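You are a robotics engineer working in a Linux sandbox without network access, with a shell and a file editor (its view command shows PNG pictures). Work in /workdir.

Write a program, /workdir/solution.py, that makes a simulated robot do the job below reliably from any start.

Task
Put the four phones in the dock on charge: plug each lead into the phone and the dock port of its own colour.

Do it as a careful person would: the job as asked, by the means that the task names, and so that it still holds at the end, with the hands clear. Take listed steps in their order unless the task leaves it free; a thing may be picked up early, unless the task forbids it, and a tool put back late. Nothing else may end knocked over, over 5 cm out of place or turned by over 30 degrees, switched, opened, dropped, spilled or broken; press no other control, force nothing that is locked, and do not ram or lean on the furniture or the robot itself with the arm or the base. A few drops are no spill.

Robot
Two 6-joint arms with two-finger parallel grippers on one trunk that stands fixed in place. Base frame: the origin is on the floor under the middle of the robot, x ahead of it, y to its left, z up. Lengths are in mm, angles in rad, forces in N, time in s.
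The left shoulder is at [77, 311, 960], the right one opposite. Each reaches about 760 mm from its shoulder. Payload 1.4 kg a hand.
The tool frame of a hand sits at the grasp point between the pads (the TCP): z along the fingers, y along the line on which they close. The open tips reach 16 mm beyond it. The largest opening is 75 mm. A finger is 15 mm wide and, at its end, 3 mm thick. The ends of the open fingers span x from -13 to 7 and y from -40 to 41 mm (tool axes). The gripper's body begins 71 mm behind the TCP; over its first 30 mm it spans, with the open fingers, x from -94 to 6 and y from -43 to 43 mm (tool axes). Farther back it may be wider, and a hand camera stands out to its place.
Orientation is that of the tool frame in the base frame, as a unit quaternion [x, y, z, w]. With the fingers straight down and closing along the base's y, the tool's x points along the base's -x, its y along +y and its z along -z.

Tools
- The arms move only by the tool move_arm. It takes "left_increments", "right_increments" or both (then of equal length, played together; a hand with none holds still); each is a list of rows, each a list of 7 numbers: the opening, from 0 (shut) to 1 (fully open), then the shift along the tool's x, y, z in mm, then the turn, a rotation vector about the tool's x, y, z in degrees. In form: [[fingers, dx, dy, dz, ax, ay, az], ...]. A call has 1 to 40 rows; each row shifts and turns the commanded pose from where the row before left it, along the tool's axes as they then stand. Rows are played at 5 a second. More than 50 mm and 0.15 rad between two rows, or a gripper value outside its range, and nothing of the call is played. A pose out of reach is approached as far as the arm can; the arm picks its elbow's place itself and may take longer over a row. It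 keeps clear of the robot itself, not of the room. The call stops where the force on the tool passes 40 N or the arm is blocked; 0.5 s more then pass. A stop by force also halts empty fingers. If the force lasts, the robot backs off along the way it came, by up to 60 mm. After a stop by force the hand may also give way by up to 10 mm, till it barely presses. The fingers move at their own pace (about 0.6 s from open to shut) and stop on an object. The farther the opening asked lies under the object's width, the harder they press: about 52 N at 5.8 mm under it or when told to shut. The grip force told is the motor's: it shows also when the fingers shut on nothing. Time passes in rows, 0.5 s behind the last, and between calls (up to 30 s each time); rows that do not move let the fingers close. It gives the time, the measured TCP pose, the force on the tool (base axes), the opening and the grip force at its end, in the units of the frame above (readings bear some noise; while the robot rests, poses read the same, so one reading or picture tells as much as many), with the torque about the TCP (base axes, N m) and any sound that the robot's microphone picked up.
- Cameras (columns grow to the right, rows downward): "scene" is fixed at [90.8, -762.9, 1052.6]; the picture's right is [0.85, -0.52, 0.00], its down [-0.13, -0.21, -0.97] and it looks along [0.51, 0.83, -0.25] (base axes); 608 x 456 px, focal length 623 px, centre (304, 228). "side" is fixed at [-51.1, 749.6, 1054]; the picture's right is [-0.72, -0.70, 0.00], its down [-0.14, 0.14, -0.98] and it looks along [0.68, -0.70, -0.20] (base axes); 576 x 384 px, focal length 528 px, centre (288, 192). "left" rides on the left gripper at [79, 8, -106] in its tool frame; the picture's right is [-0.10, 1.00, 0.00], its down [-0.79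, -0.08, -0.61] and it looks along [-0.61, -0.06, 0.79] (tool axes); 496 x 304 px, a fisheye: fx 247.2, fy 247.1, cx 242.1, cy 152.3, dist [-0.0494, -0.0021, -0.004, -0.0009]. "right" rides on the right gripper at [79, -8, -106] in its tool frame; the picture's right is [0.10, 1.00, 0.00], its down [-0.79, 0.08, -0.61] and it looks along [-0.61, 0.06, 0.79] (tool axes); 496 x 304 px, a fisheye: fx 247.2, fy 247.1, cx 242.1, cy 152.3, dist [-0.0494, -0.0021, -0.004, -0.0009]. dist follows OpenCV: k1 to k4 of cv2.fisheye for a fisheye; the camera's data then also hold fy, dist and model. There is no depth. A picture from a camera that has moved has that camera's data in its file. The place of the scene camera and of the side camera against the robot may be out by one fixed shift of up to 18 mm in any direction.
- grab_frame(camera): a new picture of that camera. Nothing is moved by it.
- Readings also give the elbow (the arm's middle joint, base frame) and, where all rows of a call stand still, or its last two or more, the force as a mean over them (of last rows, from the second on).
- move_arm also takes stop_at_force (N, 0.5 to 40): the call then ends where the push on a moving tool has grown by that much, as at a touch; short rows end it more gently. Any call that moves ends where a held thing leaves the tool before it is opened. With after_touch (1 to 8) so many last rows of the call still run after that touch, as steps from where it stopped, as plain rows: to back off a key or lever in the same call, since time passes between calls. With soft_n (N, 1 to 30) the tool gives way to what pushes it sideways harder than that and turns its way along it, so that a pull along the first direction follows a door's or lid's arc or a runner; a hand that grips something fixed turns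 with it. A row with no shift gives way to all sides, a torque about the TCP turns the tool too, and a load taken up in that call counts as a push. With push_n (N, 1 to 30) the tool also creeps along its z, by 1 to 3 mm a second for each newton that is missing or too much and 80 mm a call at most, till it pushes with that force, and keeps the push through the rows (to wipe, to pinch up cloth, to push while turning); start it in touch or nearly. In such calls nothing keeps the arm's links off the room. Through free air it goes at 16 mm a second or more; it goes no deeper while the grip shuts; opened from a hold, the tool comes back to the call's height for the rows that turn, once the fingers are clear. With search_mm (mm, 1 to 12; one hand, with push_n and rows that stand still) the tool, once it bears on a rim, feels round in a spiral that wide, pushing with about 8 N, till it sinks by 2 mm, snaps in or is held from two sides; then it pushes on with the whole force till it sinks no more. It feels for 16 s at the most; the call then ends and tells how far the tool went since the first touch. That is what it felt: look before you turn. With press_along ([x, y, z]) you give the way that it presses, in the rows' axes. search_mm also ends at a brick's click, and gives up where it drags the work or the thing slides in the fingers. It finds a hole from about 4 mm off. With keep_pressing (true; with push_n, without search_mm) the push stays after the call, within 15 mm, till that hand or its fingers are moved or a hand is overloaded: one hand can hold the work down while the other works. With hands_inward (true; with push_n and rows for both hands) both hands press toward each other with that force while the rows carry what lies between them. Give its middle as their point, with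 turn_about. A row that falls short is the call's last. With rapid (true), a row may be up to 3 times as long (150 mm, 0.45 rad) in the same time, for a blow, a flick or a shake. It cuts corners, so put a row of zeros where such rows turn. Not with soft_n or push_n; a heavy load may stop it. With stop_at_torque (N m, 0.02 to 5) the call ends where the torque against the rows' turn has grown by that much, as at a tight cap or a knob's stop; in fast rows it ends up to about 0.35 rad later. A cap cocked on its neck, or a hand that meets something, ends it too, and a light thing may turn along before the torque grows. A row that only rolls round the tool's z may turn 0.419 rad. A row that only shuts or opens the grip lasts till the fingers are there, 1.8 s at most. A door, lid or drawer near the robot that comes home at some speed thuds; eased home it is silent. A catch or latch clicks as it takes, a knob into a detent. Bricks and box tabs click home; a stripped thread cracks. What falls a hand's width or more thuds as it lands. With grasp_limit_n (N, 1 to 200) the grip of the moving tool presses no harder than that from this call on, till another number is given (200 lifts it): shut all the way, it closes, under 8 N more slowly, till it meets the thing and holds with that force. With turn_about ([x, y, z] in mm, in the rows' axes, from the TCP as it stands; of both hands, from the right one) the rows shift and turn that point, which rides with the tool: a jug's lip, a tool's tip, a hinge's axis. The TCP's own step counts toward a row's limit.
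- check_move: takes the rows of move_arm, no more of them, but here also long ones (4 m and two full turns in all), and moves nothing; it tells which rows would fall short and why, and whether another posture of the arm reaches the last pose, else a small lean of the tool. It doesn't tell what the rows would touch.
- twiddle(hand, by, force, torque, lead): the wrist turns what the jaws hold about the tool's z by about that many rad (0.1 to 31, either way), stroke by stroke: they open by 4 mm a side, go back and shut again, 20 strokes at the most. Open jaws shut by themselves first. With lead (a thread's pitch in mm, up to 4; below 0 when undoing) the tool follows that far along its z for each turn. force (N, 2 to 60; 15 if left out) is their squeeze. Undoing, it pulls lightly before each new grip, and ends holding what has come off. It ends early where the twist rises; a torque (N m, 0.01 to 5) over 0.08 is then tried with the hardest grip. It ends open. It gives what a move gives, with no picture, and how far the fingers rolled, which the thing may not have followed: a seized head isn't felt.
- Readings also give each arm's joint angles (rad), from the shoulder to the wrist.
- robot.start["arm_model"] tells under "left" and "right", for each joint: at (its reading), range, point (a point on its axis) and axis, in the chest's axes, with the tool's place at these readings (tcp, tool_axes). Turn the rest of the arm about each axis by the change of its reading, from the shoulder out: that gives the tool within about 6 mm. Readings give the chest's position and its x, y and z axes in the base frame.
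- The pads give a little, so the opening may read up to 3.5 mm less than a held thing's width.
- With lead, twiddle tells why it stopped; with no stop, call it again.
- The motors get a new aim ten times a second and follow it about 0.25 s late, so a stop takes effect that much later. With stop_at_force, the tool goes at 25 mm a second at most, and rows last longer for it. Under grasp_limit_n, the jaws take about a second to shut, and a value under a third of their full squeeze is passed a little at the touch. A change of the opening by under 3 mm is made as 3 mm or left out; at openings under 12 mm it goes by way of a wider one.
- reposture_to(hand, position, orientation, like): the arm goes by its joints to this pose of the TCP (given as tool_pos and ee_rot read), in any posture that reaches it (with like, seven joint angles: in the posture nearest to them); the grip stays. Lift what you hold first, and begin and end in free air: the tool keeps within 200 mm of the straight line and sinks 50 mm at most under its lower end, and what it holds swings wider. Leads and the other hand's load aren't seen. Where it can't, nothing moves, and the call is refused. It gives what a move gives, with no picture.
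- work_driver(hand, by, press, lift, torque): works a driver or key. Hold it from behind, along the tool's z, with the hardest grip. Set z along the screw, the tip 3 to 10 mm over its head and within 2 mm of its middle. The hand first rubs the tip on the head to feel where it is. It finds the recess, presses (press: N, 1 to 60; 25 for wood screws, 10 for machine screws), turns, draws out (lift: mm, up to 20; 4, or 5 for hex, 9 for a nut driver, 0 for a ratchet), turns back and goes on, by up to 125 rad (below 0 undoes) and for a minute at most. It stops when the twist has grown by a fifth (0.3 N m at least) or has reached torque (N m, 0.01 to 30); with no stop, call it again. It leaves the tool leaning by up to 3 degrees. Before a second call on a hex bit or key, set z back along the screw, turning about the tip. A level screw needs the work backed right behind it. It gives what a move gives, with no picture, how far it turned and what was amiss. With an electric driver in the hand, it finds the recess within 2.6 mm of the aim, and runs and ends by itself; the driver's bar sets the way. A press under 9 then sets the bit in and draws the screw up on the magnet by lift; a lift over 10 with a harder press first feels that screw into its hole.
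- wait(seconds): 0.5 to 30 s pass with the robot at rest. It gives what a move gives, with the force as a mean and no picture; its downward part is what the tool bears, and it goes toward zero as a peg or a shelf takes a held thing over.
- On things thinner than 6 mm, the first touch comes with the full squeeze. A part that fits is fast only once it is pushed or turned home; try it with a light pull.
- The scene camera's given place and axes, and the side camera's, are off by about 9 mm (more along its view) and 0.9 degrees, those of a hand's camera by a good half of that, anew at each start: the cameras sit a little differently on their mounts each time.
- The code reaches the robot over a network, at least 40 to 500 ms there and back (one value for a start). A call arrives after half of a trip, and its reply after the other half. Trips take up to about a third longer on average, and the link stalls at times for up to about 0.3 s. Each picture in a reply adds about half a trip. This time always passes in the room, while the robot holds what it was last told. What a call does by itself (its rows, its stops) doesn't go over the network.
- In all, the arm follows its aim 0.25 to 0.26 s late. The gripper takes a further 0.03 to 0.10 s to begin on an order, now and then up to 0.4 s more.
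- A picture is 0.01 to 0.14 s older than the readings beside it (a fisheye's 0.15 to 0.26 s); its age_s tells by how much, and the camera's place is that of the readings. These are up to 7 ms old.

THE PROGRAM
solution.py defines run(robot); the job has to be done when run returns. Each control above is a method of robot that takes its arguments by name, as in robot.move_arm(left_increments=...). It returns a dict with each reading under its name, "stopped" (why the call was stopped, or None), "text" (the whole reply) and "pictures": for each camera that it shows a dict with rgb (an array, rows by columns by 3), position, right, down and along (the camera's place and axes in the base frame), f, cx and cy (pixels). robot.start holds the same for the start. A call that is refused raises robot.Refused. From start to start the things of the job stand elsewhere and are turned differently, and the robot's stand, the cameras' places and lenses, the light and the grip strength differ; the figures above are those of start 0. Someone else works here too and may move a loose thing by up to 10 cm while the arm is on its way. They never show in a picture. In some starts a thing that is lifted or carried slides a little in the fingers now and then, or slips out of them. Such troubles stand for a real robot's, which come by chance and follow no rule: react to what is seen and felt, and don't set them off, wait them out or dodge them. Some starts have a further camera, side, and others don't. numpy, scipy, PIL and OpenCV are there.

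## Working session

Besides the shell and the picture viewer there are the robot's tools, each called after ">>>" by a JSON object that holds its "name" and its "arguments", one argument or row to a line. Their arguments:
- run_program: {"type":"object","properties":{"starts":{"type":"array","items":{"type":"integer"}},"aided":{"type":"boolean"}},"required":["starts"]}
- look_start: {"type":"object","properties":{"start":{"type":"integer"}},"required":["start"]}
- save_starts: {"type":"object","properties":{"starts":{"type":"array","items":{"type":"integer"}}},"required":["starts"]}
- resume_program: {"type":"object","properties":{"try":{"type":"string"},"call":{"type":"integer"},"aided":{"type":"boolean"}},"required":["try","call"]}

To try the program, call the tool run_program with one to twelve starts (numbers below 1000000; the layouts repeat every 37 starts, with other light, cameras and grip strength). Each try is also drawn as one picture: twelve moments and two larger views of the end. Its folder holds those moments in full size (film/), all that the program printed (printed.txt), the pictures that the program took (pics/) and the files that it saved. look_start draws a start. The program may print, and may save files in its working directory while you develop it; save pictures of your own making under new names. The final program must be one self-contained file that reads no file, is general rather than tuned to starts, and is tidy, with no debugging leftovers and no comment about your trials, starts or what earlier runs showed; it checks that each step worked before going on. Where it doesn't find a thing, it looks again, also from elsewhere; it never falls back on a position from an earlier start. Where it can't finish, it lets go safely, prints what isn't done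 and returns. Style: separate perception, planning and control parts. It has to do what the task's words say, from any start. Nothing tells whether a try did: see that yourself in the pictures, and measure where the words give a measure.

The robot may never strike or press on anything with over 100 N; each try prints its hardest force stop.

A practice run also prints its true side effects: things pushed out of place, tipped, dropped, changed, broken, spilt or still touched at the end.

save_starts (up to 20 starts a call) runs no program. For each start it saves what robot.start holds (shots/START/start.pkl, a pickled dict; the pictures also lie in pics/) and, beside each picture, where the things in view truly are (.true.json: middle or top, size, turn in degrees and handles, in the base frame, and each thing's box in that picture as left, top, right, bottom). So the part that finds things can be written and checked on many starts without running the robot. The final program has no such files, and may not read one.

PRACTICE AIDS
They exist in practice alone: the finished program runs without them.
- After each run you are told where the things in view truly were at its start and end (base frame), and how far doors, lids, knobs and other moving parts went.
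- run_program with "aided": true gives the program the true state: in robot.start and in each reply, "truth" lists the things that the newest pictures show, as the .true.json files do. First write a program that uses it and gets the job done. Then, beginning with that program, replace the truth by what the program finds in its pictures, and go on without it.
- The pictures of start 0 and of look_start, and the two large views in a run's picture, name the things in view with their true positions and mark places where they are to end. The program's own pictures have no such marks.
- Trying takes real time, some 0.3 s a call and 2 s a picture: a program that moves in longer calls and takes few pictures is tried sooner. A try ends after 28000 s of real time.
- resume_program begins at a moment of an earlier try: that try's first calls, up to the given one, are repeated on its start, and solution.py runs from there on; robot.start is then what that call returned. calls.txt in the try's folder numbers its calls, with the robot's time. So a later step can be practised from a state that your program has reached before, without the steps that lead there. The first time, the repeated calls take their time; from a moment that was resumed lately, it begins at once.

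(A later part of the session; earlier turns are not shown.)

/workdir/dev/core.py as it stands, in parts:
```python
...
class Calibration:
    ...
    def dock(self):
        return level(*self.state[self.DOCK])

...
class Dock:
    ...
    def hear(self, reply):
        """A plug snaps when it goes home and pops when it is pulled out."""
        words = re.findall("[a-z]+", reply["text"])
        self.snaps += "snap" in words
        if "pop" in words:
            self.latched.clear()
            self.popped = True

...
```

```bash
cd /workdir; cat src/d_planning.py
```

```text
# ======================================================================================
# Planning
# ======================================================================================

# The joints' friction reads as a great force in an arm that is nearly straight; it stretches so far only at need.
EASY_ELBOW_BEND, LEAST_ELBOW_BEND = 0.62, 0.3
TRAVEL_HEIGHT = 105.0
HOVER_HEIGHT = 28.0
SHOVE_HEIGHT, SLIDE_HEIGHT = 3.0, 12.0
DRAG_HEIGHTS = (22.0, 42.0, 72.0)
# The cord of a lifted plug hangs down this far behind its front. To lay it down, that point is so far short of the port and so high.
HANGING_ARM = 68.0
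LAYING_CURVE = ((250, 320), (250, 295), (190, 260), (125, 205), (75, 130))
CORD_WIDTH, CORD_OPENING = 4.0, 16.0
# The fingers must lean back far enough to clear the dock's front when the plug is home.
GRIP_TILTS = {WIDE: (30, 26, 23), SLIM: (30, 24, 18, 12)}
# On a plug that is turned farther than the wrist easily goes, the hand may stand askew: the closing pads turn it in line.
EASY_YAW, GRIP_SKEWS = 55, (0, 12, 24)
# Other leans fit into tighter places, but serve only to shift the plug.
SHIFT_TILTS, SHIFT_ROLLS = (18, 30, 6, -8, 40), (0, 9, -9, 17, -17)
# The bench's edge runs straight across before the robot; things are set down no farther than this before the dock's middle.
BENCH_MARGIN = 78.0

# A way to go on with a lying plug: take it to plug it in, or move it by its body, by a pinch on its
# cord or by a hook in the cord's bend. It holds the hand's pose on the bench, its opening and, for a move, the poses after that.
PLUG_IN, SHIFT, PULL, HOOK = "plug in", "shift", "pull", "hook"
Grip = namedtuple("Grip", "kind plug hand opening way", defaults=(None,))


def route(start, end):
    """Hand poses that lead up, across and down from one pose to another."""
    if np.linalg.norm(start[:2, 3] - end[:2, 3]) < 30:
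        return [end]
    return [at_height(pose, TRAVEL_HEIGHT) for pose in (start, end) if pose[2, 3] < TRAVEL_HEIGHT - 5] + [end]


@functools.lru_cache(maxsize=None)
def hand_hull(opening):
    """Points on the outside of the fingers and of the camera, in the hand frame."""
    points = [(72, 0, -122) + 26 * unit(np.array(way, float)) for way in itertools.product((-1, 0, 1), repeat=3)]
    for depth in np.arange(0, 75, 3.0):
        far, thick = (np.interp(depth, -FINGER_SECTIONS[:, 0], FINGER_SECTIONS[:, k]) for k in (1, 2))
        points += [(share * far, side * (opening / 2 + out * thick), -depth) for side in (1, -1)
                   for share, out in ((0, 0), (0, 0.5), (0, 1), (0.25, 1), (0.5, 1), (0.75, 0.5), (1, 0), (0.5, 0))]
    return np.array(points)


def plug_hull(shape, pose):
    """Points on the outside of a plug."""
    body = itertools.product((-shape.length, 0), (shape.width / 2, -shape.width / 2), (shape.height / 2, -shape.height / 2))
    tip = itertools.product((shape.tip,), (shape.width / 3, -shape.width / 3), (2, -2))
    return carry(pose, [*body, *tip])


def loaded_hull(shape, held, opening):
    """Points on the outside of the hand and of the plug in it."""
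    return np.vstack([hand_hull(opening), plug_hull(shape, held)])


def sweep(hands, points):
    """Where points of the hand get to on a way through these poses."""
    moves = [(start, untwist(invert(start) @ end)) for start, end in zip(hands, hands[1:])]
    return np.vstack([carry(start @ twist(share * move), points) for start, move in moves for share in np.linspace(0, 1, 20)])


def clearance(points, boxes):
    """The least distance of points from boxes and from the room under them."""
    gaps = [np.maximum(0, np.maximum(np.r_[low[:2], -np.inf] - points, points - high)) for low, high in boxes]
    return min((np.linalg.norm(gap, axis=-1).min() for gap in gaps), default=np.inf)


def is_crowded(bench, paint, site, width, opening):
    """Whether other cord lies where the fingers come down and close on a thing of this width."""
    zone = np.array([[x, side * y, 0] for x in range(-3, 13, 2) for y in np.arange(width / 2, opening / 2 + 4) for side in (1, -1)])
    shown = bench.at(carry(site, zone))
    shown[np.abs(zone[:, 1]) < width / 2 + 5, paint] = 0
    return (shown * (shown > 0.2)).sum(axis=1).mean() > 0.03


def touches_other_lead(plug):
    """Whether another lead shows close around a plug, which may then lie askew on that cord."""
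    _, length, width, _, tip = plug.shape
    around = list(itertools.product(np.arange(-length - 6, tip + 7), np.arange(-width / 2 - 6, width / 2 + 7), [0]))
    shown = np.delete(plug.bench.at(carry(plug.pose, around)), plug.paint, axis=1)
    return shown[shown > 0.2].sum() > 15


def grip_site(pose, shape):
    """Where the fingertips' corner takes a plug: low, just ahead of its rear."""
    return flat(pose @ level(4 - shape.length, 0, 0), pose[2, 3] - shape.height / 2)


def holding(shape, tilt):
    """The pose of a plug in a hand that took it as planned."""
    return invert(hand_at(grip_site(np.eye(4), shape), tilt))


def before_port(port, shape, gap):
    """The pose of a plug whose tip is this far from its port."""
    return shifted(port, (-shape.tip - gap, 0, 0))


def port_approach(shape, port, tilt, gap):
    """The pose of a hand that holds a plug as planned, this far before its port."""
    return before_port(port, shape, gap) @ invert(holding(shape, tilt))


def serves(arm, shape, port):
    """Whether an arm reaches far enough to push a plug home."""
    return arm.spans(shifted(port @ invert(holding(shape, GRIP_TILTS[shape][0])), 5 * X_AXIS))


def plan_room(arms):
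    """How far the dock has to go back for the hands to fit between it and the robot; arms are given by slot."""
    fitting = {}
    for distance in (0, 10, 20, 30):
        hands = [(arm, port_approach(WIDE, port_pose(slot, WIDE), GRIP_TILTS[WIDE][0], gap - distance))
                 for slot, arm in enumerate(arms) for gap in (5, 16)]
        fitting[distance] = sum(arm.can_reach(*route(arm.hand, hand)) for arm, hand in hands)
        if fitting[distance] == len(hands):
            break
    return max(fitting, key=fitting.get)


def plan_grip(arm, plug, port, fussy):
    """A grip on a lying plug that serves to plug it into its port, or None."""
    if fussy and touches_other_lead(plug):
        return None
    shape, yaw = plug.shape, heading(plug.pose)
    site = flat(grip_site(plug.pose, shape))
    for skew, gap, tilt in itertools.product(GRIP_SKEWS if abs(yaw) > EASY_YAW else (0,), (10, 4), GRIP_TILTS[shape]):
        hand = hand_at(site @ level(0, 0, 0, -np.sign(yaw) * skew), tilt)
        fitting = [opening for opening in (shape.width + skew / 3 + 14, shape.width + skew / 3 + 9)
                   if clearance(carry(hand, hand_hull(opening)), arm.dock.boxes()) > 2.5
                   and not (fussy and is_crowded(plug.bench, plug.paint, site, shape.width, opening))]
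        if fitting and arm.spans(port @ invert(holding(shape, tilt))) \
                and arm.can_reach(*route(arm.hand, hand), *route(hand, port_approach(shape, port, tilt, gap))):
            return Grip(PLUG_IN, plug, hand, fitting[0])
    return None


def follow_plug(arm, grip, plug):
    """The same grip on its plug as that is seen now; None if the plug is far from where the grip was planned."""
    if plug is None or apart(plug.pose, grip.plug.pose) > 10 or abs(heading(invert(plug.pose) @ grip.plug.pose)) > 15:
        return None
    hand = flat(plug.pose) @ invert(flat(grip.plug.pose)) @ grip.hand
    if clearance(carry(hand, hand_hull(grip.opening)), arm.dock.boxes()) < 1 or not arm.can_reach(hand):
        return None
    return grip._replace(plug=plug, hand=hand)


def tight_hands(arm, plug, sites, width, opening, fussy):
    """A few hand poses on the bench, at these sites, that keep clear of the dock; the roomy and plain ones first."""
    hull, options = hand_hull(opening), []
    for index, site in enumerate(sites):
        if fussy and is_crowded(plug.bench, plug.paint, site, width, opening):
            continue
        for tilt, roll in itertools.product(SHIFT_TILTS, SHIFT_ROLLS):
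            hand = hand_at(site, tilt, roll)
            hand = shifted(hand, -carry(hand, hull)[:, 2].min() * Z_AXIS)
            room = clearance(carry(hand, hull), arm.dock.boxes())
            if room > 2.5:
                options.append((index / len(sites) + abs(roll) / 9 + (tilt > 30) - min(room, 6.5) / 2, hand))
    hands = (hand for _, hand in sorted(options, key=lambda option: option[0]) if arm.spans(shifted(hand, 10 * X_AXIS)))
    return itertools.islice((hand for hand in itertools.islice(hands, 25) if arm.can_reach(*route(arm.hand, hand))), 3)


def retaking(shape, spot):
    return spot @ invert(holding(shape, GRIP_TILTS[shape][1]))


def is_over_bench(arm, hand):
    return (arm.calibration.dock[:3, :3] @ hand[:3, 3])[0] > -BENCH_MARGIN


def is_easy(arm, shape, spot):
    """Whether a plug that lies here can be taken for plugging in with room and reach to spare."""
    hand = retaking(shape, spot)
    return is_over_bench(arm, hand) and clearance(carry(hand, hand_hull(shape.width + 9)), arm.dock.boxes()) > 8 \
        and arm.spans(shifted(hand, 25 * X_AXIS))


def low_way(arm, hand, end, hull, heights):
    """Hand poses that lead past the dock to an end pose, at the first of these heights that serves; or None."""
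    boxes = arm.dock.boxes()
    margin = min(2, clearance(carry(hand, hull), boxes) - 0.5)
    step = end[:3, 3] - hand[:3, 3]
    for height, turns in itertools.product(heights, ([], [shifted(hand, min(0, step[0]) * X_AXIS)], [shifted(hand, step * Y_AXIS)])):
        way = [at_height(pose, end[2, 3] + height) for pose in (hand, *turns, end)] + [end]
        if clearance(sweep([hand] + way, hull), boxes) > margin:
            return way if arm.can_reach(*way) else None
    return None


def way_to_spot(arm, taker, shape, hand, end, spot, hull, heights):
    """A low way to an end pose; None unless the plug is then easy for the taker to take at its spot."""
    way = is_over_bench(arm, end) and is_easy(taker, shape, spot) and low_way(arm, hand, end, hull, heights)
    return way if way and (taker is not arm or arm.can_reach(*way, shifted(retaking(shape, spot), -8 * X_AXIS))) else None


def free_steps(plug, others, fussy):
    """Shifts along the bench, the shortest first, that take a plug neither across nor onto its
    lead's other end and, if fussy, not onto other leads."""
    zone = carry(plug.pose, [[x, y, 0] for x in range(-30, 10, 3) for y in range(-18, 19, 3)])
    strands = np.array([carry(other.pose, -x * X_AXIS) for other in others for x in range(-10, 130, 5)]).reshape(-1, 1, 3)
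    steps = [np.array([x, y, 0.0]) for x in range(-195, 31, 15) for y in range(-90, 91, 15) if np.hypot(x, y) > 20]
    for step in sorted(steps, key=np.linalg.norm):
        covered = np.vstack([zone + step, middle_of(plug) + np.outer(np.linspace(0, 1, 40), step)])
        if np.all(np.linalg.norm((strands - covered)[..., :2], axis=-1) > 4) \
                and not (fussy and np.delete(plug.bench.at(zone + step), plug.paint, axis=1).sum(axis=1).mean() > 0.02):
            yield step


def plan_shift(arm, taker, plug, others, fussy):
    """A grip on a plug's body, from either end, and a way to a spot where it is easier to take; or None.

    A plug that lies too near the dock is shoved away from it so low that the fingers push its neighbours aside.
    """
    shape, opening = plug.shape, plug.shape.width + 9
    lying = flat(plug.pose, shape.height / 2)
    sites = [flat(lying @ level(x, 0, 0, turn)) for x, turn in ((4 - shape.length, 0), (-12, 0), (-4, 180), (12 - shape.length, 180))]
    shoves = [] if is_easy(arm, shape, lying) else [(x, y * np.sign(lying[1, 3]), 0) for x in (0, -20, -40) for y in range(10, 36, 5)]
    steps = [(step, SHOVE_HEIGHT) for step in shoves] + [(step, SLIDE_HEIGHT) for step in free_steps(plug, others, fussy)]
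    for hand in tight_hands(arm, plug, sites, shape.width, opening, fussy):
        held = invert(hand) @ lying
        for limit, (step, height) in itertools.product((EASY_YAW, 25), steps):
            spot = level(*lying[:3, 3] + step, np.clip(heading(lying), -limit, limit))
            way = way_to_spot(arm, taker, shape, hand, spot @ invert(held), spot, loaded_hull(shape, held, opening), [height])
            if way:
                return Grip(SHIFT, plug, hand, opening, way)
    return None


def plan_draw(arm, taker, plug, others, fussy, kind):
    """A pinch on a plug's cord or a hook in its bend, and a way that draws the plug to where it is easier to take; or None."""
    lying = flat(plug.pose, plug.shape.height / 2)
    cord = plug.bench.follow_cord(plug.paint, plug.pose, plug.shape)
    if kind == PULL:
        sites = [site for site in cord[2:18:2] if abs(heading(invert(lying) @ site)) < 40]
        width, opening, height, slack = CORD_WIDTH, CORD_OPENING, SLIDE_HEIGHT, 20
    else:
        sites, width, opening, height, slack = hook_sites(arm, lying, cord), 0, 0, 0, 35
    steps = [step for step in free_steps(plug, others, fussy) if unit(step) @ lying[:3, 0] < -0.65]
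    for hand in tight_hands(arm, plug, sites, width, opening, fussy):
        for step in steps:
            end = shifted(hand, step + slack * unit(step))
            way = way_to_spot(arm, taker, plug.shape, hand, end, shifted(lying, step), hand_hull(opening), [height])
            if way:
                return Grip(kind, plug, hand, opening, way)
    return None


def hook_sites(arm, lying, cord):
    """Sites just inside the bend of the cord that leads from a lying plug; none if it does not turn back."""
    points = carry(invert(lying), [site[:3, 3] for site in cord])
    bend = points[points[:, 0] < points[:, 0].min() + 6]
    if points[-1, 0] < bend[:, 0].max() + 10:
        return []
    inside = carry(lying, bend.mean(axis=0) + 14 * X_AXIS)
    return [level(*inside[:2], 0, yaw) for yaw in (heading(lying), bearing(arm.shoulder, inside))]


def plan_lift(arm, plug):
    """A pinch on the bend of a lead, and a way that lifts all of it off the bench and lays it down farther out; or None."""
    ahead = flat(plug.pose)[:3, 0]
    bend = min(plug.bench.follow_cord(plug.paint, plug.pose, plug.shape), key=lambda site: site[:3, 3] @ ahead)
    for hand in tight_hands(arm, plug, [bend, bend @ level(0, 0, 0, 180)], CORD_WIDTH, CORD_OPENING, False):
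        rise = [shifted(hand, along * ahead + height * Z_AXIS) for along, height in ((0, 0), (15, 60), (65, 140), (125, 200))]
        for back, out in ((40, 120), (0, 120), (0, 90)):
            step = (-back, arm.sign * out, 0) @ arm.calibration.dock[:3, :3]
            way = rise[1:] + [shifted(pose, step) for pose in reversed(rise)]
            if (not back or is_over_bench(arm, way[-1])) and arm.can_reach(*route(arm.hand, hand), *way):
                return Grip(PULL, plug, hand, CORD_OPENING, way)
    return None


def run_under_dock(plugs):
    """How far under the dock's side the cords behind these lying plugs run, at the most, and at which x.

    The dock hides what it stands on, so the cords are first taken to lie as they usually do, and only then as they show.
    """
    usual = [carry(plug.pose, (-length, side * np.interp(length, *CORD_BULGE), 0))
             for plug in plugs for length in range(26, 146, 4) for side in (1, -1)]
    shown = [site[:3, 3] for plug in plugs for site in plug.bench.follow_cord(plug.paint, plug.pose, plug.shape)]
    depths = [max(((DOCK_HALF_WIDTH - abs(y), x) for x, y, _ in strands if 0 < x < DOCK_DEPTH), default=(-np.inf, 0))
              for strands in (usual, shown)]
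    return depths[0] if depths[0][0] > -CORD_WIDTH else max(depths)


def plan_comb(arm, slot, shape):
    """Hand poses that run shut fingers along the cord of a plugged plug, so that the lead's
    other end comes out beside the dock; or None."""
    port_y = port_pose(slot, shape)[1, 3]
    side = np.sign(port_y)
    boxes = DOCK_BOXES + arm.dock.plug_boxes(cord=4) + arm.dock.plug_boxes(cord=45, but=(slot, shape))
    for x, tilt in itertools.product((-46, -52, -58, -64), (30, 23)):
        way = [hand_pose(point, 0, tilt) for point in
               ((x, port_y - side * 30, 0), (x, side * (DOCK_HALF_WIDTH + 35), 0), (20, port_y + side * 300, 0))]
        if clearance(sweep(way, hand_hull(0)), boxes) > 3 and arm.can_reach(*route(arm.hand, way[0]), *way[1:]):
            return way
    return None


def plan_rest(arm, shape, held, port, tethered):
    """Hand poses that lay the held plug down where it is easy to take again, or else close by.

    Its cord is to lie slack along the dock's front: one that hangs over the bench's edge would tip the plug.
    """
    hand, hull, side = arm.hand, loaded_hull(shape, held, shape.width + 10), np.sign(port[1, 3])
    steps = sorted(itertools.product((0, -15, -30), side * np.arange(-45, 241, 15)), key=np.linalg.norm)
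    spots = [shifted(at_height(hand @ held, shape.height / 2), (x, y, 0)) for x, y in steps]
    if hand[0, 3] < 20 and abs(hand[1, 3]) < DOCK_HALF_WIDTH + 60:
        places = [(x, y, np.sign(y) * yaw) for y in (90, 120, 150, -90) for x in (-50, -38, -20, 0) for yaw in (55, 70)]
        if not tethered:
            places[:0] = itertools.product((-50, -60, -70), (0, 30), (-105, -90))
        spots[:0] = [level(x, port[1, 3] + side * y, shape.height / 2, side * yaw) for x, y, yaw in places]
    ways = (way_to_spot(arm, arm, shape, hand, at_height(spot @ invert(held), 0), spot, hull,
                        (max(hand[2, 3], SLIDE_HEIGHT), DRAG_HEIGHTS[-1])) for spot in spots)
    return next(filter(None, ways), [at_height(hand, SLIDE_HEIGHT), at_height(hand, 0)])


def port_views(sign, port_y):
    """Hand poses from which the camera looks steeply down on a plugged plug."""
    views = ((-10, 0, 115, -15), (-10, 30, 115, -5), (-20, -20, 130, -15))
    return [hand_pose((x, port_y + sign * y, z), 0, tilt) for x, y, z, tilt in views]


def survey_poses(port_y, tethered):
    """Hand poses from which to look for a lead, the likeliest first."""
    sign = np.sign(port_y)
    front = [(-20, port_y + sign * 30, 140, -15), (-20, sign * 240, 140, -15), (-70, port_y - sign * 40, 170, -15)]
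    side = [(35, sign * 280, 150, 0), (110, sign * 235, 150, 10), (110, sign * 340, 150, 10), (0, sign * 400, 170, -10),
            (190, sign * 190, 150, 20), (190, sign * 300, 170, 20), (110, sign * 440, 170, 10)]
    near = [(-100, sign * 300, 150, 0), (-120, port_y, 150, 0), (-90, sign * 430, 170, 0)]
    views = front + side + near[:2] if tethered else side[:3] + front[:2] + near[:1] + side[3:] + near[1:]
    return [hand_pose((x, y, z), 0, tilt) for x, y, z, tilt in views]


def drag_way(pose, goal, sign, height, yaw, swing):
    """Poses of a plug, low over the bench, from where it lay around the dock's corner to a goal.

    Swinging wide of the corner keeps the lead's other plug clear of it.
    """
    way = [at_height(pose, height)]
    lane = sign * (DOCK_HALF_WIDTH + 65)
    x, y = pose[:2, 3]
    if x > -5:
        way += [level(min(x, max(x - 30, DOCK_DEPTH + 40)), sign * max(sign * y, sign * lane), height, yaw),
                level(goal[0, 3] - swing, lane, height, yaw / 2), level(goal[0, 3] - swing, goal[1, 3], height)]
    return way + [at_height(goal, height), goal]


def hanging_way(arm, plug, held, port):
    """Poses of a held plug that lift its whole lead off the bench and lay it down straight along
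    the dock's front, towards a port; or None."""
    side = np.sign(port[1, 3])
    slant = min(15, bearing((abs(port[1, 3]), 0), (DOCK_HALF_WIDTH, 20)))
    lane = level(-40, port[1, 3], 0, -side * (90 + slant))
    way = [at_height(plug, LAYING_CURVE[-1][1])]
    for short, height in LAYING_CURVE:
        # High up, the wrist has to turn less and to lean back.
        poses = (frame(origin=carry(lane, (-short, 0, height))) @ twist([0, 0, 0, 0, -lean, 0])
                 @ level(0, 0, 0, heading(lane) + side * turn) @ level(HANGING_ARM, 0, 0)
                 for turn, lean in sorted(itertools.product(range(0, 46, 5), repeat=2), key=sum))
        way.append(next((pose for pose in poses if arm.spans(shifted(pose @ invert(held), 15 * Z_AXIS), EASY_ELBOW_BEND)), None))
    return way if all(pose is not None for pose in way) else None


def plan_carry(arm, shape, held, port, tethered):
    """Hand poses that bring the held plug near its port, to where the plain front of the dock is
    behind it as the camera sees it.

    A lead that is still loose hangs from the hand, or else is dragged low. A tethered plug goes high over the other leads.
    """
    hull, plug, side = loaded_hull(shape, held, shape.width), arm.hand @ held, np.sign(port[1, 3])
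    asides = ([(0, side * y, 0) for y in (41, -41)] if shape is WIDE else [(0, 0, -18)]) + [(0, 0, 55)]
    yaws, swings = (np.clip(heading(plug), -30, 30), 0), (30, 15, 0) if plug[0, 3] > -5 else (0,)
    stops = {(aside, gap): shifted(before_port(port, shape, gap), aside) for aside in asides for gap in (14, 9, 5)}
    laying, heights = (None, DRAG_HEIGHTS[::-1]) if tethered else (hanging_way(arm, plug, held, port), DRAG_HEIGHTS)
    hanging_ways = (laying + [level(*stop[:2, 3], max(stop[2, 3], DRAG_HEIGHTS[-1]), -side * 30), stop]
                    for stop in stops.values() if laying)
    drag_ways = (drag_way(plug, stops[aside, gap], side, height, yaw, swing)
                 for aside, height, gap, yaw, swing in itertools.product(asides, heights, (14, 9, 5), yaws, swings))
    for poses in itertools.chain(hanging_ways, drag_ways):
        way = [pose @ invert(held) for pose in poses]
        onward = way + [before_port(port, shape, 5) @ invert(held)]
        if clearance(sweep(onward, hull), arm.dock.boxes()) > 2 and clearance(sweep(way, hull), arm.dock.plug_boxes(cord=45)) > 7 \
                and arm.can_reach(*onward):
            return way
    raise Trouble("there is no way to the port")


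def can_plug_in(arm, shape, held, port):
    """Whether the hand can bring a plug home as it holds it."""
    way = [before_port(port, shape, 5) @ invert(held), port @ invert(held)]
    return clearance(carry(way[1], hand_hull(shape.width)), DOCK_BOXES) > 0 and arm.can_reach(*way)


def hold_poses(arm, port_y):
    """Hand poses that press a rail of the dock down without being in the other hand's way."""
    poses = []
    for y in sorted((y for y in RAILS_Y if arm.sign * (y - port_y) > 120), key=lambda y: abs(abs(y - port_y) - 170)):
        yaw = bearing(arm.shoulder, (70, y))
        stances = ((70, 0, 10), (70, yaw, 22), (50, yaw, 35), (40, yaw, 45))
        poses += [hand_pose((x, y, RAIL_TOP), turn, tilt) for x, turn, tilt in stances]
    return poses
```

```bash
cd /workdir; cat src/a_head.py; grep -n "def find_seated_plug" -A45 src/b_perception.py; cat dev/replay.py
```

```text
"""Put the four phones in the dock on charge.

Each lead goes with its wide plug into the dock port of its colour and with its slim plug
into the phone of its colour. All fine work is guided by the hand cameras.

Lengths are in mm, forces in N and turns in degrees (joint angles in rad). Unless said
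otherwise, poses are in the dock frame: its origin lies on the bench under the middle of the
dock's front, x points into the dock, y to the left and z up.
"""
import contextlib
import copy
import functools
import itertools
import re
from collections import namedtuple

import cv2
import numpy as np
from scipy.ndimage import gaussian_filter1d, maximum_filter
from scipy.spatial.transform import Rotation

# ======================================================================================
# Shapes of the things and of the hand
# ======================================================================================

# The body of a plug and the length of its metal tip.
PlugShape = namedtuple("PlugShape", "name length width height tip")
WIDE = PlugShape("wide", 26.0, 16.0, 9.0, 9.0)
SLIM = PlugShape("slim", 23.0, 13.0, 8.0, 7.0)
PLUG_ROUNDING = 1.0
# A lead lies in a U: at these distances behind a plug its cord bulges out by so much.
CORD_BULGE = (60, 120, 145), (0, 6, 3)

COLOURS = ("yellow", "purple", "green", "orange")
BENCH_HEIGHT = 720.0
DOCK_DEPTH, DOCK_HALF_WIDTH, DOCK_TOP = 144.0, 185.0, 58.0
# Lowest and highest corners of the dock's body and of the phones on it.
DOCK_BOXES = [((0, -DOCK_HALF_WIDTH, 0), (DOCK_DEPTH, DOCK_HALF_WIDTH, 44)), ((0, -170, 0), (DOCK_DEPTH, 170, DOCK_TOP))]
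RAILS_Y, RAIL_TOP = (164.0, 82.0, 0.0, -82.0, -164.0), 54.0
DOCK_PORTS_Y, DOCK_PORT_Z = (164.0, 82.0, -82.0, -164.0), 22.0
PHONE_PORTS_Y, PHONE_PORT_Z = (123.0, 41.0, -41.0, -123.0), 51.0

FULL_OPENING = 75.0
# The corner of the fingertips on the camera's side, in the tool frame. A "hand pose" has its
# origin there and the tool's axes.
TIP_CORNER = np.array([7.0, 0.0, 16.0])
# Sections of a finger in the hand frame: z, x of its far edge, thickness.
FINGER_SECTIONS = np.array([[0, -11, 3], [-16, -23, 6], [-36, -42, 17], [-56, -67, 29], [-74, -101, 38]], float)

X_AXIS, Y_AXIS, Z_AXIS = np.eye(3)


class Trouble(Exception):
    """A step did not work out."""


# ======================================================================================
# Geometry
# ======================================================================================

def frame(rotation=None, origin=(0.0, 0.0, 0.0)):
    pose = np.eye(4)
    if rotation is not None:
        pose[:3, :3] = rotation
    pose[:3, 3] = origin
    return pose


def invert(pose):
    return frame(pose[:3, :3].T, -pose[:3, :3].T @ pose[:3, 3])


def carry(pose, points):
    return np.asarray(points, float) @ pose[:3, :3].T + pose[:3, 3]


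def twist(vector):
    """The pose of a shift and a rotation vector."""
    return frame(cv2.Rodrigues(np.radians(np.asarray(vector[3:], float)))[0], vector[:3])


def untwist(pose):
    return np.r_[pose[:3, 3], Rotation.from_matrix(pose[:3, :3]).as_rotvec(degrees=True)]


def level(x, y, z, yaw=0.0):
    return twist([x, y, z, 0, 0, yaw])


def shifted(pose, by):
    return frame(pose[:3, :3], pose[:3, 3] + by)


def apart(pose, other):
    return float(np.linalg.norm(pose[:3, 3] - other[:3, 3]))


def moved(before, after, point):
    """How a point of a thing has shifted from one pose of the thing to another, along its former axes."""
    return carry(invert(before) @ after, point) - point


def heading(pose):
    """The yaw of a plug or of a hand, read from its y axis."""
    return float(np.degrees(np.arctan2(-pose[0, 1], pose[1, 1])))


def bearing(start, end):
    """The yaw of the way from one point to another."""
    return float(np.degrees(np.arctan2(end[1] - start[1], end[0] - start[0])))


def at_height(pose, height):
    return shifted(pose, (0, 0, height - pose[2, 3]))


def flat(pose, height=0.0):
    """A level pose with the place and the heading of this one."""
    return level(*pose[:2, 3], height, heading(pose))


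def hand_at(site, tilt, roll=0.0):
    """Fingers down at a level site, leaning back by tilt so that the camera looks along its x."""
    return site @ twist([0, 0, 0, roll, 0, 0]) @ twist([0, 0, 0, 0, 180 - tilt, 0])


def hand_pose(point, yaw, tilt):
    return hand_at(level(*point, yaw), tilt)


def unit(vectors):
    return vectors / (np.linalg.norm(vectors, axis=-1, keepdims=True) + 1e-9)


def rotation_of(columns):
    u, _, vt = np.linalg.svd(np.array(columns, float).T)
    return u @ vt


def in_sight(points, eye, boxes):
    """Which points can be seen from eye past the boxes."""
    seen = np.ones(points.shape[:-1], bool)
    for low, high in boxes:
        near, far = ((np.asarray(corner) + margin - eye) / (points - eye + 1e-9) for corner, margin in ((low, -2), (high, 2)))
        seen &= np.minimum(near, far).max(axis=-1) > np.minimum(1, np.maximum(near, far).min(axis=-1))
    return seen


def port_pose(slot, shape):
    """The pose of a plug that is home in its port."""
    if shape is WIDE:
        return level(0, DOCK_PORTS_Y[slot], DOCK_PORT_Z)
    return level(0, PHONE_PORTS_Y[slot], PHONE_PORT_Z)


497:def find_seated_plug(picture, camera, shape, paint, port):
498-    """How far a plug stands out of its port, or None if it does not show there.
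499-
500-    Its front is left out of the fit, since the port around it has the same colour. Its cord may turn it a little.
501-    """
502-    fits = [fit_plug(picture, camera, shape, paint, port @ level(-out, 0, 0, yaw), [4, 0.4, 0.3, 0.4, 1, 0.7], with_front=False)
503-            for yaw in (0, 3, -3, 6, -6) for out in (0, shape.tip / 2, shape.tip)]
504-    fit, pose = max(fits, key=lambda entry: entry[0].inliers)
505-    if fit.share < 0.45 or fit.inliers < 9 or paint_shown(picture, camera, shape, paint, pose) < 0.5:
506-        return None
507-    return port[0, 3] - pose[0, 3]
508-
509-
"""replay.py RUN side slot shape from to: the held plug's tip along its port, from a run's pictures"""
import sys,json,glob,os; sys.path.insert(0,'/workdir/dev')
from harness import *
run,side,slot,shape,lo,hi=sys.argv[1:7]; slot=int(slot); shape={'w':WIDE,'s':SLIM}[shape]; lo,hi=int(lo),int(hi)
class R: start=pickle.load(open('/workdir/shots/%s/start.pkl'%run.split('start')[1],'rb'))
dock=Dock(); arm=Arm(R,side,dock)
fs=sorted(glob.glob(f'/workdir/runs/{run}/pics/*_{side}.png'),key=lambda f:int(os.path.basename(f).split('_')[0]))[1:]
num=lambda f:int(os.path.basename(f).split('_')[0])
def take(f,width):
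    j=json.load(open(f[:-4]+'.json')); j['rgb']=cv2.imread(f)[...,::-1]; p=Picture(j)
    before=arm.read; arm.read=p.read_pose@invert(arm.given_mount); arm.angles=arm.chain.inverse(arm.read,arm.angles)[0]
    w=untwist(invert(before)@arm.read); arm.calibration.travel(np.linalg.norm(w[:3])+3*np.linalg.norm(w[3:]))
    p.hide_fingers(invert(arm.mount),width)
    if arm.load: p.hide(carry(invert(arm.mount),plug_hull(*arm.load)))
    arm.photograph=lambda:p
    return p
p=take(fs[0],75); found=search_dock(p,arm.read@arm.mount); arm.calibration=Calibration(arm.chain,found[0]); dock.paints=found[1]
arm.mount=find_camera_mount([take(fs[1],75)],arm.given_mount)
for f in fs[2:6]: take(f,75); arm.look()
port=port_pose(slot,shape); held=None
for f in fs:
    if lo<=num(f)<=hi:
        take(f,shape.width-1.2); p=arm.look(1.5)
        if held is None:
            tilt=min(GRIP_TILTS[shape],key=lambda t:abs(t+hand6(arm.hand)[4])); nominal=held=holding(shape,tilt); arm.load=shape,held
        now=find_held_plug(p,arm.mount,shape,dock.paints[slot],nominal)
        tip=pose6(invert(port)@arm.hand@nominal@level(shape.tip,0,0))
        plain=abs(tip[1])>20 or tip[2]<-10
        print(num(f),'tip',tip,arm.sighting and round(arm.sighting.share,2),'PLAIN' if plain else '', None if now is None else untwist(invert(nominal)@now)[[0,2,4]])
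```

```bash
cd /workdir; cat dev/snapstat.py; timeout 120 python3 dev/snapstat.py | tail -30; cat src/c_model.py | sed -n 100,147p; grep -n "def find_held_plug" -A28 src/b_perception.py
```

```text
import glob,re,collections
C=collections.Counter(); rows=[]
for f in sorted(glob.glob('/workdir/runs/0[5-9]*/out.txt')):
    L=open(f).read().split('\n'); i0=None
    for i,l in enumerate(L):
        if 'lined up' in l: i0=i
        if ' pushed ' in l and 'dock' not in l and i0 is not None:
            seg=L[i0:i+1]; snap=any('snap' in s for s in seg); ent='True' in l
            d=[float(re.search(r'tip \[ *(-?[\d.]+)',s).group(1)) for s in seg if ' tip [' in s]
            nxt=[s.strip()[:40] for s in L[i+1:i+25] if 'seated' in s][:2]
            C[(snap,ent)]+=1
            if ent and not snap: rows.append((f.split('/')[3],d,nxt))
            i0=None
print(C)
for r in rows[-40:]: print(r[0],r[1],r[2])
Counter({(True, True): 886, (False, False): 59, (False, True): 12})
053_start65 [4.5, 4.4, 4.9, 6.4, 8.9, 28.4] ['664 seated wide yellow 2.6 (0.15, 0.75) ', '667 seated wide yellow 2.1 (0.55, 0.9) {']
066_start75 [3.0, 3.2, 3.8, 4.3, 3.9, 4.2, 3.8, 3.4, 2.5, 1.7, 4.9, 7.8] ['545 seated wide orange 14.8 (0.17, 0.55)', '548 seated wide orange None (0.0, 0.4) {']
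070_start123 [2.0, 3.3, 3.5, 4.0, 7.6, 7.7, 7.6] ['159 seated slim purple -0.0 (1.0, 1.0) {', '162 seated slim purple -0.5 (1.0, 1.0) {']
070_start125 [4.8, 6.5, 7.4, 9.9, 9.8, 9.9, 10.0] ['783 seated wide green 2.0 (0.79, 0.79) {', '786 seated wide green 2.1 (0.74, 0.74) {']
070_start126 [1.0, 1.7, 2.8, 3.9, 6.8, 6.8, 6.9] ['621 seated slim yellow -0.6 (1.0, 1.0) {', '624 seated slim yellow -0.0 (0.65, 0.65)']
073_start150 [2.7, 4.3, 4.7, 4.5, 4.5, 4.2, 4.4, 2.9, 4.7, 4.1, 11.4, 9.7] ['418 seated wide yellow None (0.5, 0.5) {', '421 seated wide yellow None (0.11, 0.2) ']
073_start152 [-1.0, 1.4, 1.5, 1.4, 1.6, 1.6, 1.3, 1.2, 1.6, 1.4, 1.7, 1.5] ['716 seated wide green None (0.17, 0.21) ', '719 seated wide green None (0.11, 0.16) ']
073_start152 [3.4, 6.1, 7.0, 7.3, 7.7, 9.2, 9.5] ['1176 seated wide orange 2.4 (0.7, 0.83) ', '1179 seated wide orange 2.6 (0.84, 0.89)']
073_start159 [0.0, 0.7, 1.2, 1.3, 1.5, 1.4, 1.2, 1.1, 0.8, 0.8] ['826 seated wide orange None (0.12, 0.17)', '829 seated wide orange None (0.11, 0.11)']
073_start168 [7.5, 9.0, 9.1, 9.2, 9.2, 9.2, 9.2] ['196 seated wide purple 6.9 (0.17, 0.46) ', '199 seated wide purple None (0.11, 0.26)']
073_start169 [4.6, 5.7, 7.1, 7.6, 7.7, 8.0, 8.5] ['846 seated wide orange 4.0 (0.83, 1.0) {', '849 seated wide orange 3.8 (0.74, 0.95) ']
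079_start184 [0.2, 1.5, 1.9, 2.0, 2.9, 6.7, 6.9, 6.8, 7.0, 6.9, 7.1, 7.3] ['321 seated wide purple 0.4 (0.85, 0.88) ', '324 seated wide purple 0.2 (0.84, 0.84) ']

    def shift_dock(self, by):
        """Allow for the dock to have been pushed about this far, along its own axes."""
        self.state[:3] = carry(self.dock, by)
        self.loosen_dock(4.0)

    def absorb(self, angles, hand, information):
        """Take in a measured pose of the hand, with the information in it (in the hand's axes)."""
        before = self.state.copy()
        for _ in range(2):
            slopes = self.slopes(angles)
            surprise = untwist(invert(self.hand(angles)) @ hand) + slopes @ (self.state - before)
            shared = self.covariance @ slopes.T
            gain = shared @ np.linalg.solve(np.eye(6) + information @ slopes @ shared, information)
            self.state = before + gain @ surprise
        self.covariance -= gain @ shared.T
        self.covariance = (self.covariance + self.covariance.T) / 2


class Dock:
    """What both arms know of the dock: its slots' colours, the ports that may hold a plug, and
    those whose plug has been pressed home."""

    def __init__(self):
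        self.paints = None
        self.occupied, self.latched = set(), set()
        self.snaps, self.popped = 0, False

    def hear(self, reply):
        """A plug snaps when it goes home and pops when it is pulled out."""
        words = re.findall("[a-z]+", reply["text"])
        self.snaps += "snap" in words
        if "pop" in words:
            self.latched.clear()
            self.popped = True

    def plug_boxes(self, cord=10, but=None):
        """The room that the plugged plugs take, with so much of their cords."""
        boxes = []
        for slot, shape in self.occupied - {but}:
            port, half = port_pose(slot, shape)[:3, 3], np.array([0, shape.width, shape.height]) / 2
            boxes.append((port - half - (shape.length + cord) * X_AXIS, port + half))
        return boxes

    def boxes(self):
        return DOCK_BOXES + self.plug_boxes()


454:def find_held_plug(picture, mount, shape, paint, held):
455-    """The pose of a plug between the pads (in the hand frame), or None if it does not show.
456-
457-    It was taken as held, but may have lain askew, or slid or tipped since. That shows in three
458-    edges: the bottom of its rear, where its tint begins, and the two ends of its top.
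459-    """
460-    eye = carry(invert(held), mount[:3, 3])
461-    pivot = frame(origin=(13 - shape.length, 0, 0))
462-    across = unit(np.cross(Y_AXIS, eye - pivot[:3, 3]))
463-    offsets = np.arange(-12, 12.01, 0.1)
464-    colour, top = np.dstack([picture.hue, np.log(picture.brightness + 5)]), shape.height / 2 - 0.5
465-    corners = np.array([[0.6 - shape.length, 0, -top], [0.6 - shape.length, 0, top], [-1, 0, top]])
466-
467-    def change_at(corner, shares):
468-        line = corner + np.outer(shares, shape.width * Y_AXIS)
469-        pixels = picture.project(carry(invert(mount) @ held, line + offsets[:, None, None] * across))
470-        return 10 * gaussian_filter1d(picture.sample(colour, pixels).mean(axis=1), 4, axis=0, order=1)
471-
472-    def tipped(pitch):
473-        return pivot @ twist([0, 0, 0, 0, pitch, 0]) @ invert(pivot)
474-
475-    flanks = np.array([-0.38, -0.32, -0.26, 0.26, 0.32, 0.38])
476-    changes = (np.maximum(change_at(corners[0], flanks)[:, :2] @ unit(HUES[paint]), 0),
477-               np.linalg.norm(change_at(corners[1], flanks), axis=1),
478-               np.linalg.norm(change_at(corners[2], np.linspace(-0.33, 0.33, 9)), axis=1))
479-    peaks = [change / (maximum_filter(change, 21) + faint) for change, faint in zip(changes, (0.15, 0.15, 0.07))]
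480-    readings = []
481-    for pitch in np.arange(-30, 30.1, 0.5):
482-        places = carry(tipped(pitch), corners)
```

```bash
cd /workdir; ls runs | tail -16; cat dev/res_raw.sh; cat dev/map.py; cat dev/ps.py; cat dev/show.sh; nproc
```

```text
096_start383
096_start384
098_start377
099_start373
100_start373
100_start377
100_start385
100_start386
100_start387
100_start388
100_start389
100_start390
100_start391
100_start392
100_start393
100_start394
#!/bin/bash
# res_raw.sh START "plugged list" "stmt": resume from a try that has no frozen job
cat > /workdir/solution.py <<X
import sys; sys.path.insert(0,'/workdir/dev')
from harness import *
def run(robot):
    now=robot.start
    robot=Spy(robot); instrument()
    robot.start=pickle.load(open('/workdir/shots/$1/start.pkl','rb'))
    job=Job(robot)
    try:
        for a in (job.left,job.right): a.note(now); a.command=a.read; a.adrift=True; a.anchor()
        job.plugged=set($2); job.dock.occupied=set(job.plugged); job.dock.latched=set(job.plugged)
        job.find_dock()
        $3
    except Exception: P(traceback.format_exc())
    P('time',time.time()-robot.t0)
X
"""map.py RUN: call, time, picture, and the tool's pose from the picture's data"""
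import sys,glob,json,os,numpy as np
run=sys.argv[1]; lo,hi=(int(a) for a in sys.argv[2:4])
calls=[l.split() for l in open(f'/workdir/runs/{run}/calls.txt')]
grabs=[c for c in calls if c[3]=='grab_frame']
fs=sorted([f for f in glob.glob(f'/workdir/runs/{run}/pics/*.png') if not os.path.basename(f).startswith('000')],key=lambda f:int(os.path.basename(f).split('_')[0]))
print(len(grabs),len(fs))
for c,f in zip(grabs,fs):
    if lo<=int(c[0])<=hi:
        d=json.load(open(f[:-4]+'.json')); print(c[0],c[1],os.path.basename(f),np.round(d['position']),np.round(d['along'],2))
"""ps.py out cols scale RUN side from to [@crop]: sheet of a run's own pictures"""
import sys,glob,cv2,numpy as np,os
out,cols,k,run,side=sys.argv[1],int(sys.argv[2]),float(sys.argv[3]),sys.argv[4],sys.argv[5]
args=sys.argv[6:]; crop=(0,0,496,304)
if args[-1][0]=='@': crop=tuple(map(int,args.pop()[1:].split(',')))
fs=sorted(glob.glob(f'../runs/{run}/pics/*_{side}.png'),key=lambda f:int(os.path.basename(f).split('_')[0]))
num=lambda f:int(os.path.basename(f).split('_')[0])
fs=[f for f in fs if (num(f) in map(int,args[0].split(',')) if len(args)==1 else int(args[0])<=num(f)<=int(args[1]))]
ims=[]
for f in fs:
    im=cv2.imread(f)[crop[1]:crop[3],crop[0]:crop[2]]
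    im=cv2.resize((255*(im/255)**.8).astype(np.uint8),None,fx=k,fy=k,interpolation=cv2.INTER_CUBIC if k>1 else cv2.INTER_AREA)
    cv2.putText(im,str(num(f)),(3,14),0,.5,(0,0,255),2); ims.append(im)
while len(ims)%cols: ims.append(0*ims[0])
cv2.imwrite('/workdir/v/'+out,np.vstack([np.hstack(ims[i:i+cols]) for i in range(0,len(ims),cols)])); print(len(fs))
#!/bin/bash
# show.sh RUN [from] [to] [exclude regex]
grep -vE "${4:-look|frozen|check|tip|sound|heard}" /workdir/runs/$1/out.txt | awk -v a=${2:-0} -v b=${3:-99999} '{if ($1+0>0) n=$1+0; if (n>=a && n<=b) print}' | sed -E "s/array\(//g; s/\. +/ /g; s/\.,/,/g; s/\.\]/]/g; s/ +/ /g; s/\[ /[/g; s/'//g; s/\]\)/]/g" | cut -c1-${W:-190}
2
```

```bash
cd /workdir; grep -c "self.dock.hear(reply)" bak/core_0[6-9]*.py | tr '\n' ' '; echo; for s in 373 389 393; do echo "== $s"; cat runs/100_start$s/printed.txt | uniq -c | head -20; done; sed -n 480,496p src/b_perception.py; history 2>/dev/null | tail -3; ls -t v | head
```

```text
bak/core_082.py:2 bak/core_088.py:2 bak/core_095.py:2 
== 373
     29 Setback: the wide plug measured 1.2 mm between the fingers.
      1 Not done: the wide plug of the yellow lead is not in its port.
== 389
      1 Setback: the plug has tipped in the fingers.
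      1 Not done: the wide plug of the green lead is not in its port.
== 393
      1 Not done: the wide plug of the green lead is not in its port.
    readings = []
    for pitch in np.arange(-30, 30.1, 0.5):
        places = carry(tipped(pitch), corners)
        shifts = (places - corners) @ across
        bottom, rear, front = (np.interp(offsets + shift, offsets, peak) for shift, peak in zip(shifts, peaks))
        # Where the top is seen edge-on, its two ends make only one edge.
        distinct = min(1, 0.5 + abs(np.cross(unit(places[1] - eye), places[2] - eye)[1]) / 4)
        likely = 0.3 * np.exp(-(pitch / 3) ** 2 - (offsets / 1.5) ** 2) - (pitch / 90) ** 2 - (offsets / 20) ** 2
        score = (bottom + distinct * rear + front + likely) * (front > 0.2) * (bottom > 0.2)
        readings.append((score.max(), pitch, offsets[score.argmax()] + shifts[2]))
    score, pitch, front = max(readings)
    if score <= 0:
        return None
    pose = tipped(pitch * np.clip(abs(pitch) / 2 - 1, 0, 1))
    return held @ shifted(pose, (front - (carry(pose, corners[2]) - corners[2]) @ across) * across)


r373.txt
r393.txt
r389.txt
d393.png
d389.png
d373.png
c373.png
b377.png
b381.png
a369.png
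```

```bash
cd /workdir; cat dev/runs_near.py; for s in 393; do python3 dev/runs_near.py 100_start$s | head -70; done
```

```text
"""runs_near.py RUN: stretches of pictures in which a hand camera is low (insertions, pick-ups)"""
import sys,glob,json,os,numpy as np
run=sys.argv[1]
calls=[l.split() for l in open(f'/workdir/runs/{run}/calls.txt')]
grabs=[c for c in calls if c[3]=='grab_frame']
fs=sorted([f for f in glob.glob(f'/workdir/runs/{run}/pics/*.png') if not os.path.basename(f).startswith('000')],key=lambda f:int(os.path.basename(f).split('_')[0]))
groups=[]
for c,f in zip(grabs,fs):
    d=json.load(open(f[:-4]+'.json')); p=np.array(d['position']); n,side=os.path.basename(f)[:-4].split('_')
    if groups and groups[-1][0]==side and np.linalg.norm(groups[-1][1]-p)<45: groups[-1][2].append((int(n),c[1]))
    else: groups.append([side,p,[(int(n),c[1])]])
for s,p,g in groups:
    if len(g)>=3: print(s,np.round(p),g[0],g[-1],len(g))
left [306.  22. 822.] (111, '127.8') (142, '152.1') 9
left [300. 103. 808.] (185, '210.5') (208, '229.1') 6
left [306. 104. 819.] (260, '313.6') (291, '338.5') 9
left [301. 187. 806.] (333, '399.9') (348, '412.4') 5
left [318. 144. 806.] (355, '418.7') (361, '423.7') 4
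right [ 308. -102.  808.] (453, '552.7') (471, '567.7') 7
left [384. 108. 956.] (523, '633.4') (529, '637.9') 3
left [367.  44. 950.] (536, '643.4') (542, '647.6') 3
right [ 386. -110.  950.] (550, '656.6') (556, '661.2') 3
right [ 399. -305.  818.] (608, '734.3') (623, '749.6') 3
right [305. -64. 821.] (641, '797.6') (658, '813.3') 5
left [382. 110. 954.] (852, '913.8') (858, '918.1') 3
left [365.  44. 947.] (864, '923.4') (870, '927.9') 3
right [376. -67. 948.] (879, '937.2') (885, '941.8') 3
right [ 428. -329.  818.] (943, '1022.7') (956, '1036.5') 3
right [306. -65. 818.] (971, '1072.1') (1076, '1175.4') 34
left [380. 107. 956.] (1257, '1280.8') (1263, '1285.3') 3
left [374.  67. 954.] (1269, '1290.6') (1278, '1297.0') 4
right [377. -67. 948.] (1283, '1304.0') (1289, '1308.6') 3
right [304. -64. 817.] (1319, '1365.6') (1340, '1385.7') 7
right [ 474. -402.  819.] (1550, '1481.6') (1565, '1497.1') 3
right [ 310. -188.  806.] (1584, '1545.6') (1609, '1567.8') 7
right [ 306. -148.  816.] (1652, '1634.5') (1667, '1648.0') 6
left [382. 108. 956.] (1687, '1677.0') (1696, '1684.1') 4
left [350.  26. 931.] (1717, '1705.8') (1720, '1707.9') 3
left [356.  22. 870.] (1726, '1715.4') (1738, '1726.0') 7
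right [ 393. -147.  958.] (1766, '1761.1') (1772, '1765.9') 3
left [382. 106. 954.] (1921, '1827.2') (1930, '1834.3') 4
right [ 395. -147.  961.] (1951, '1853.8') (1957, '1858.6') 3
left [382. 106. 956.] (2106, '1919.8') (2115, '1927.0') 4
```

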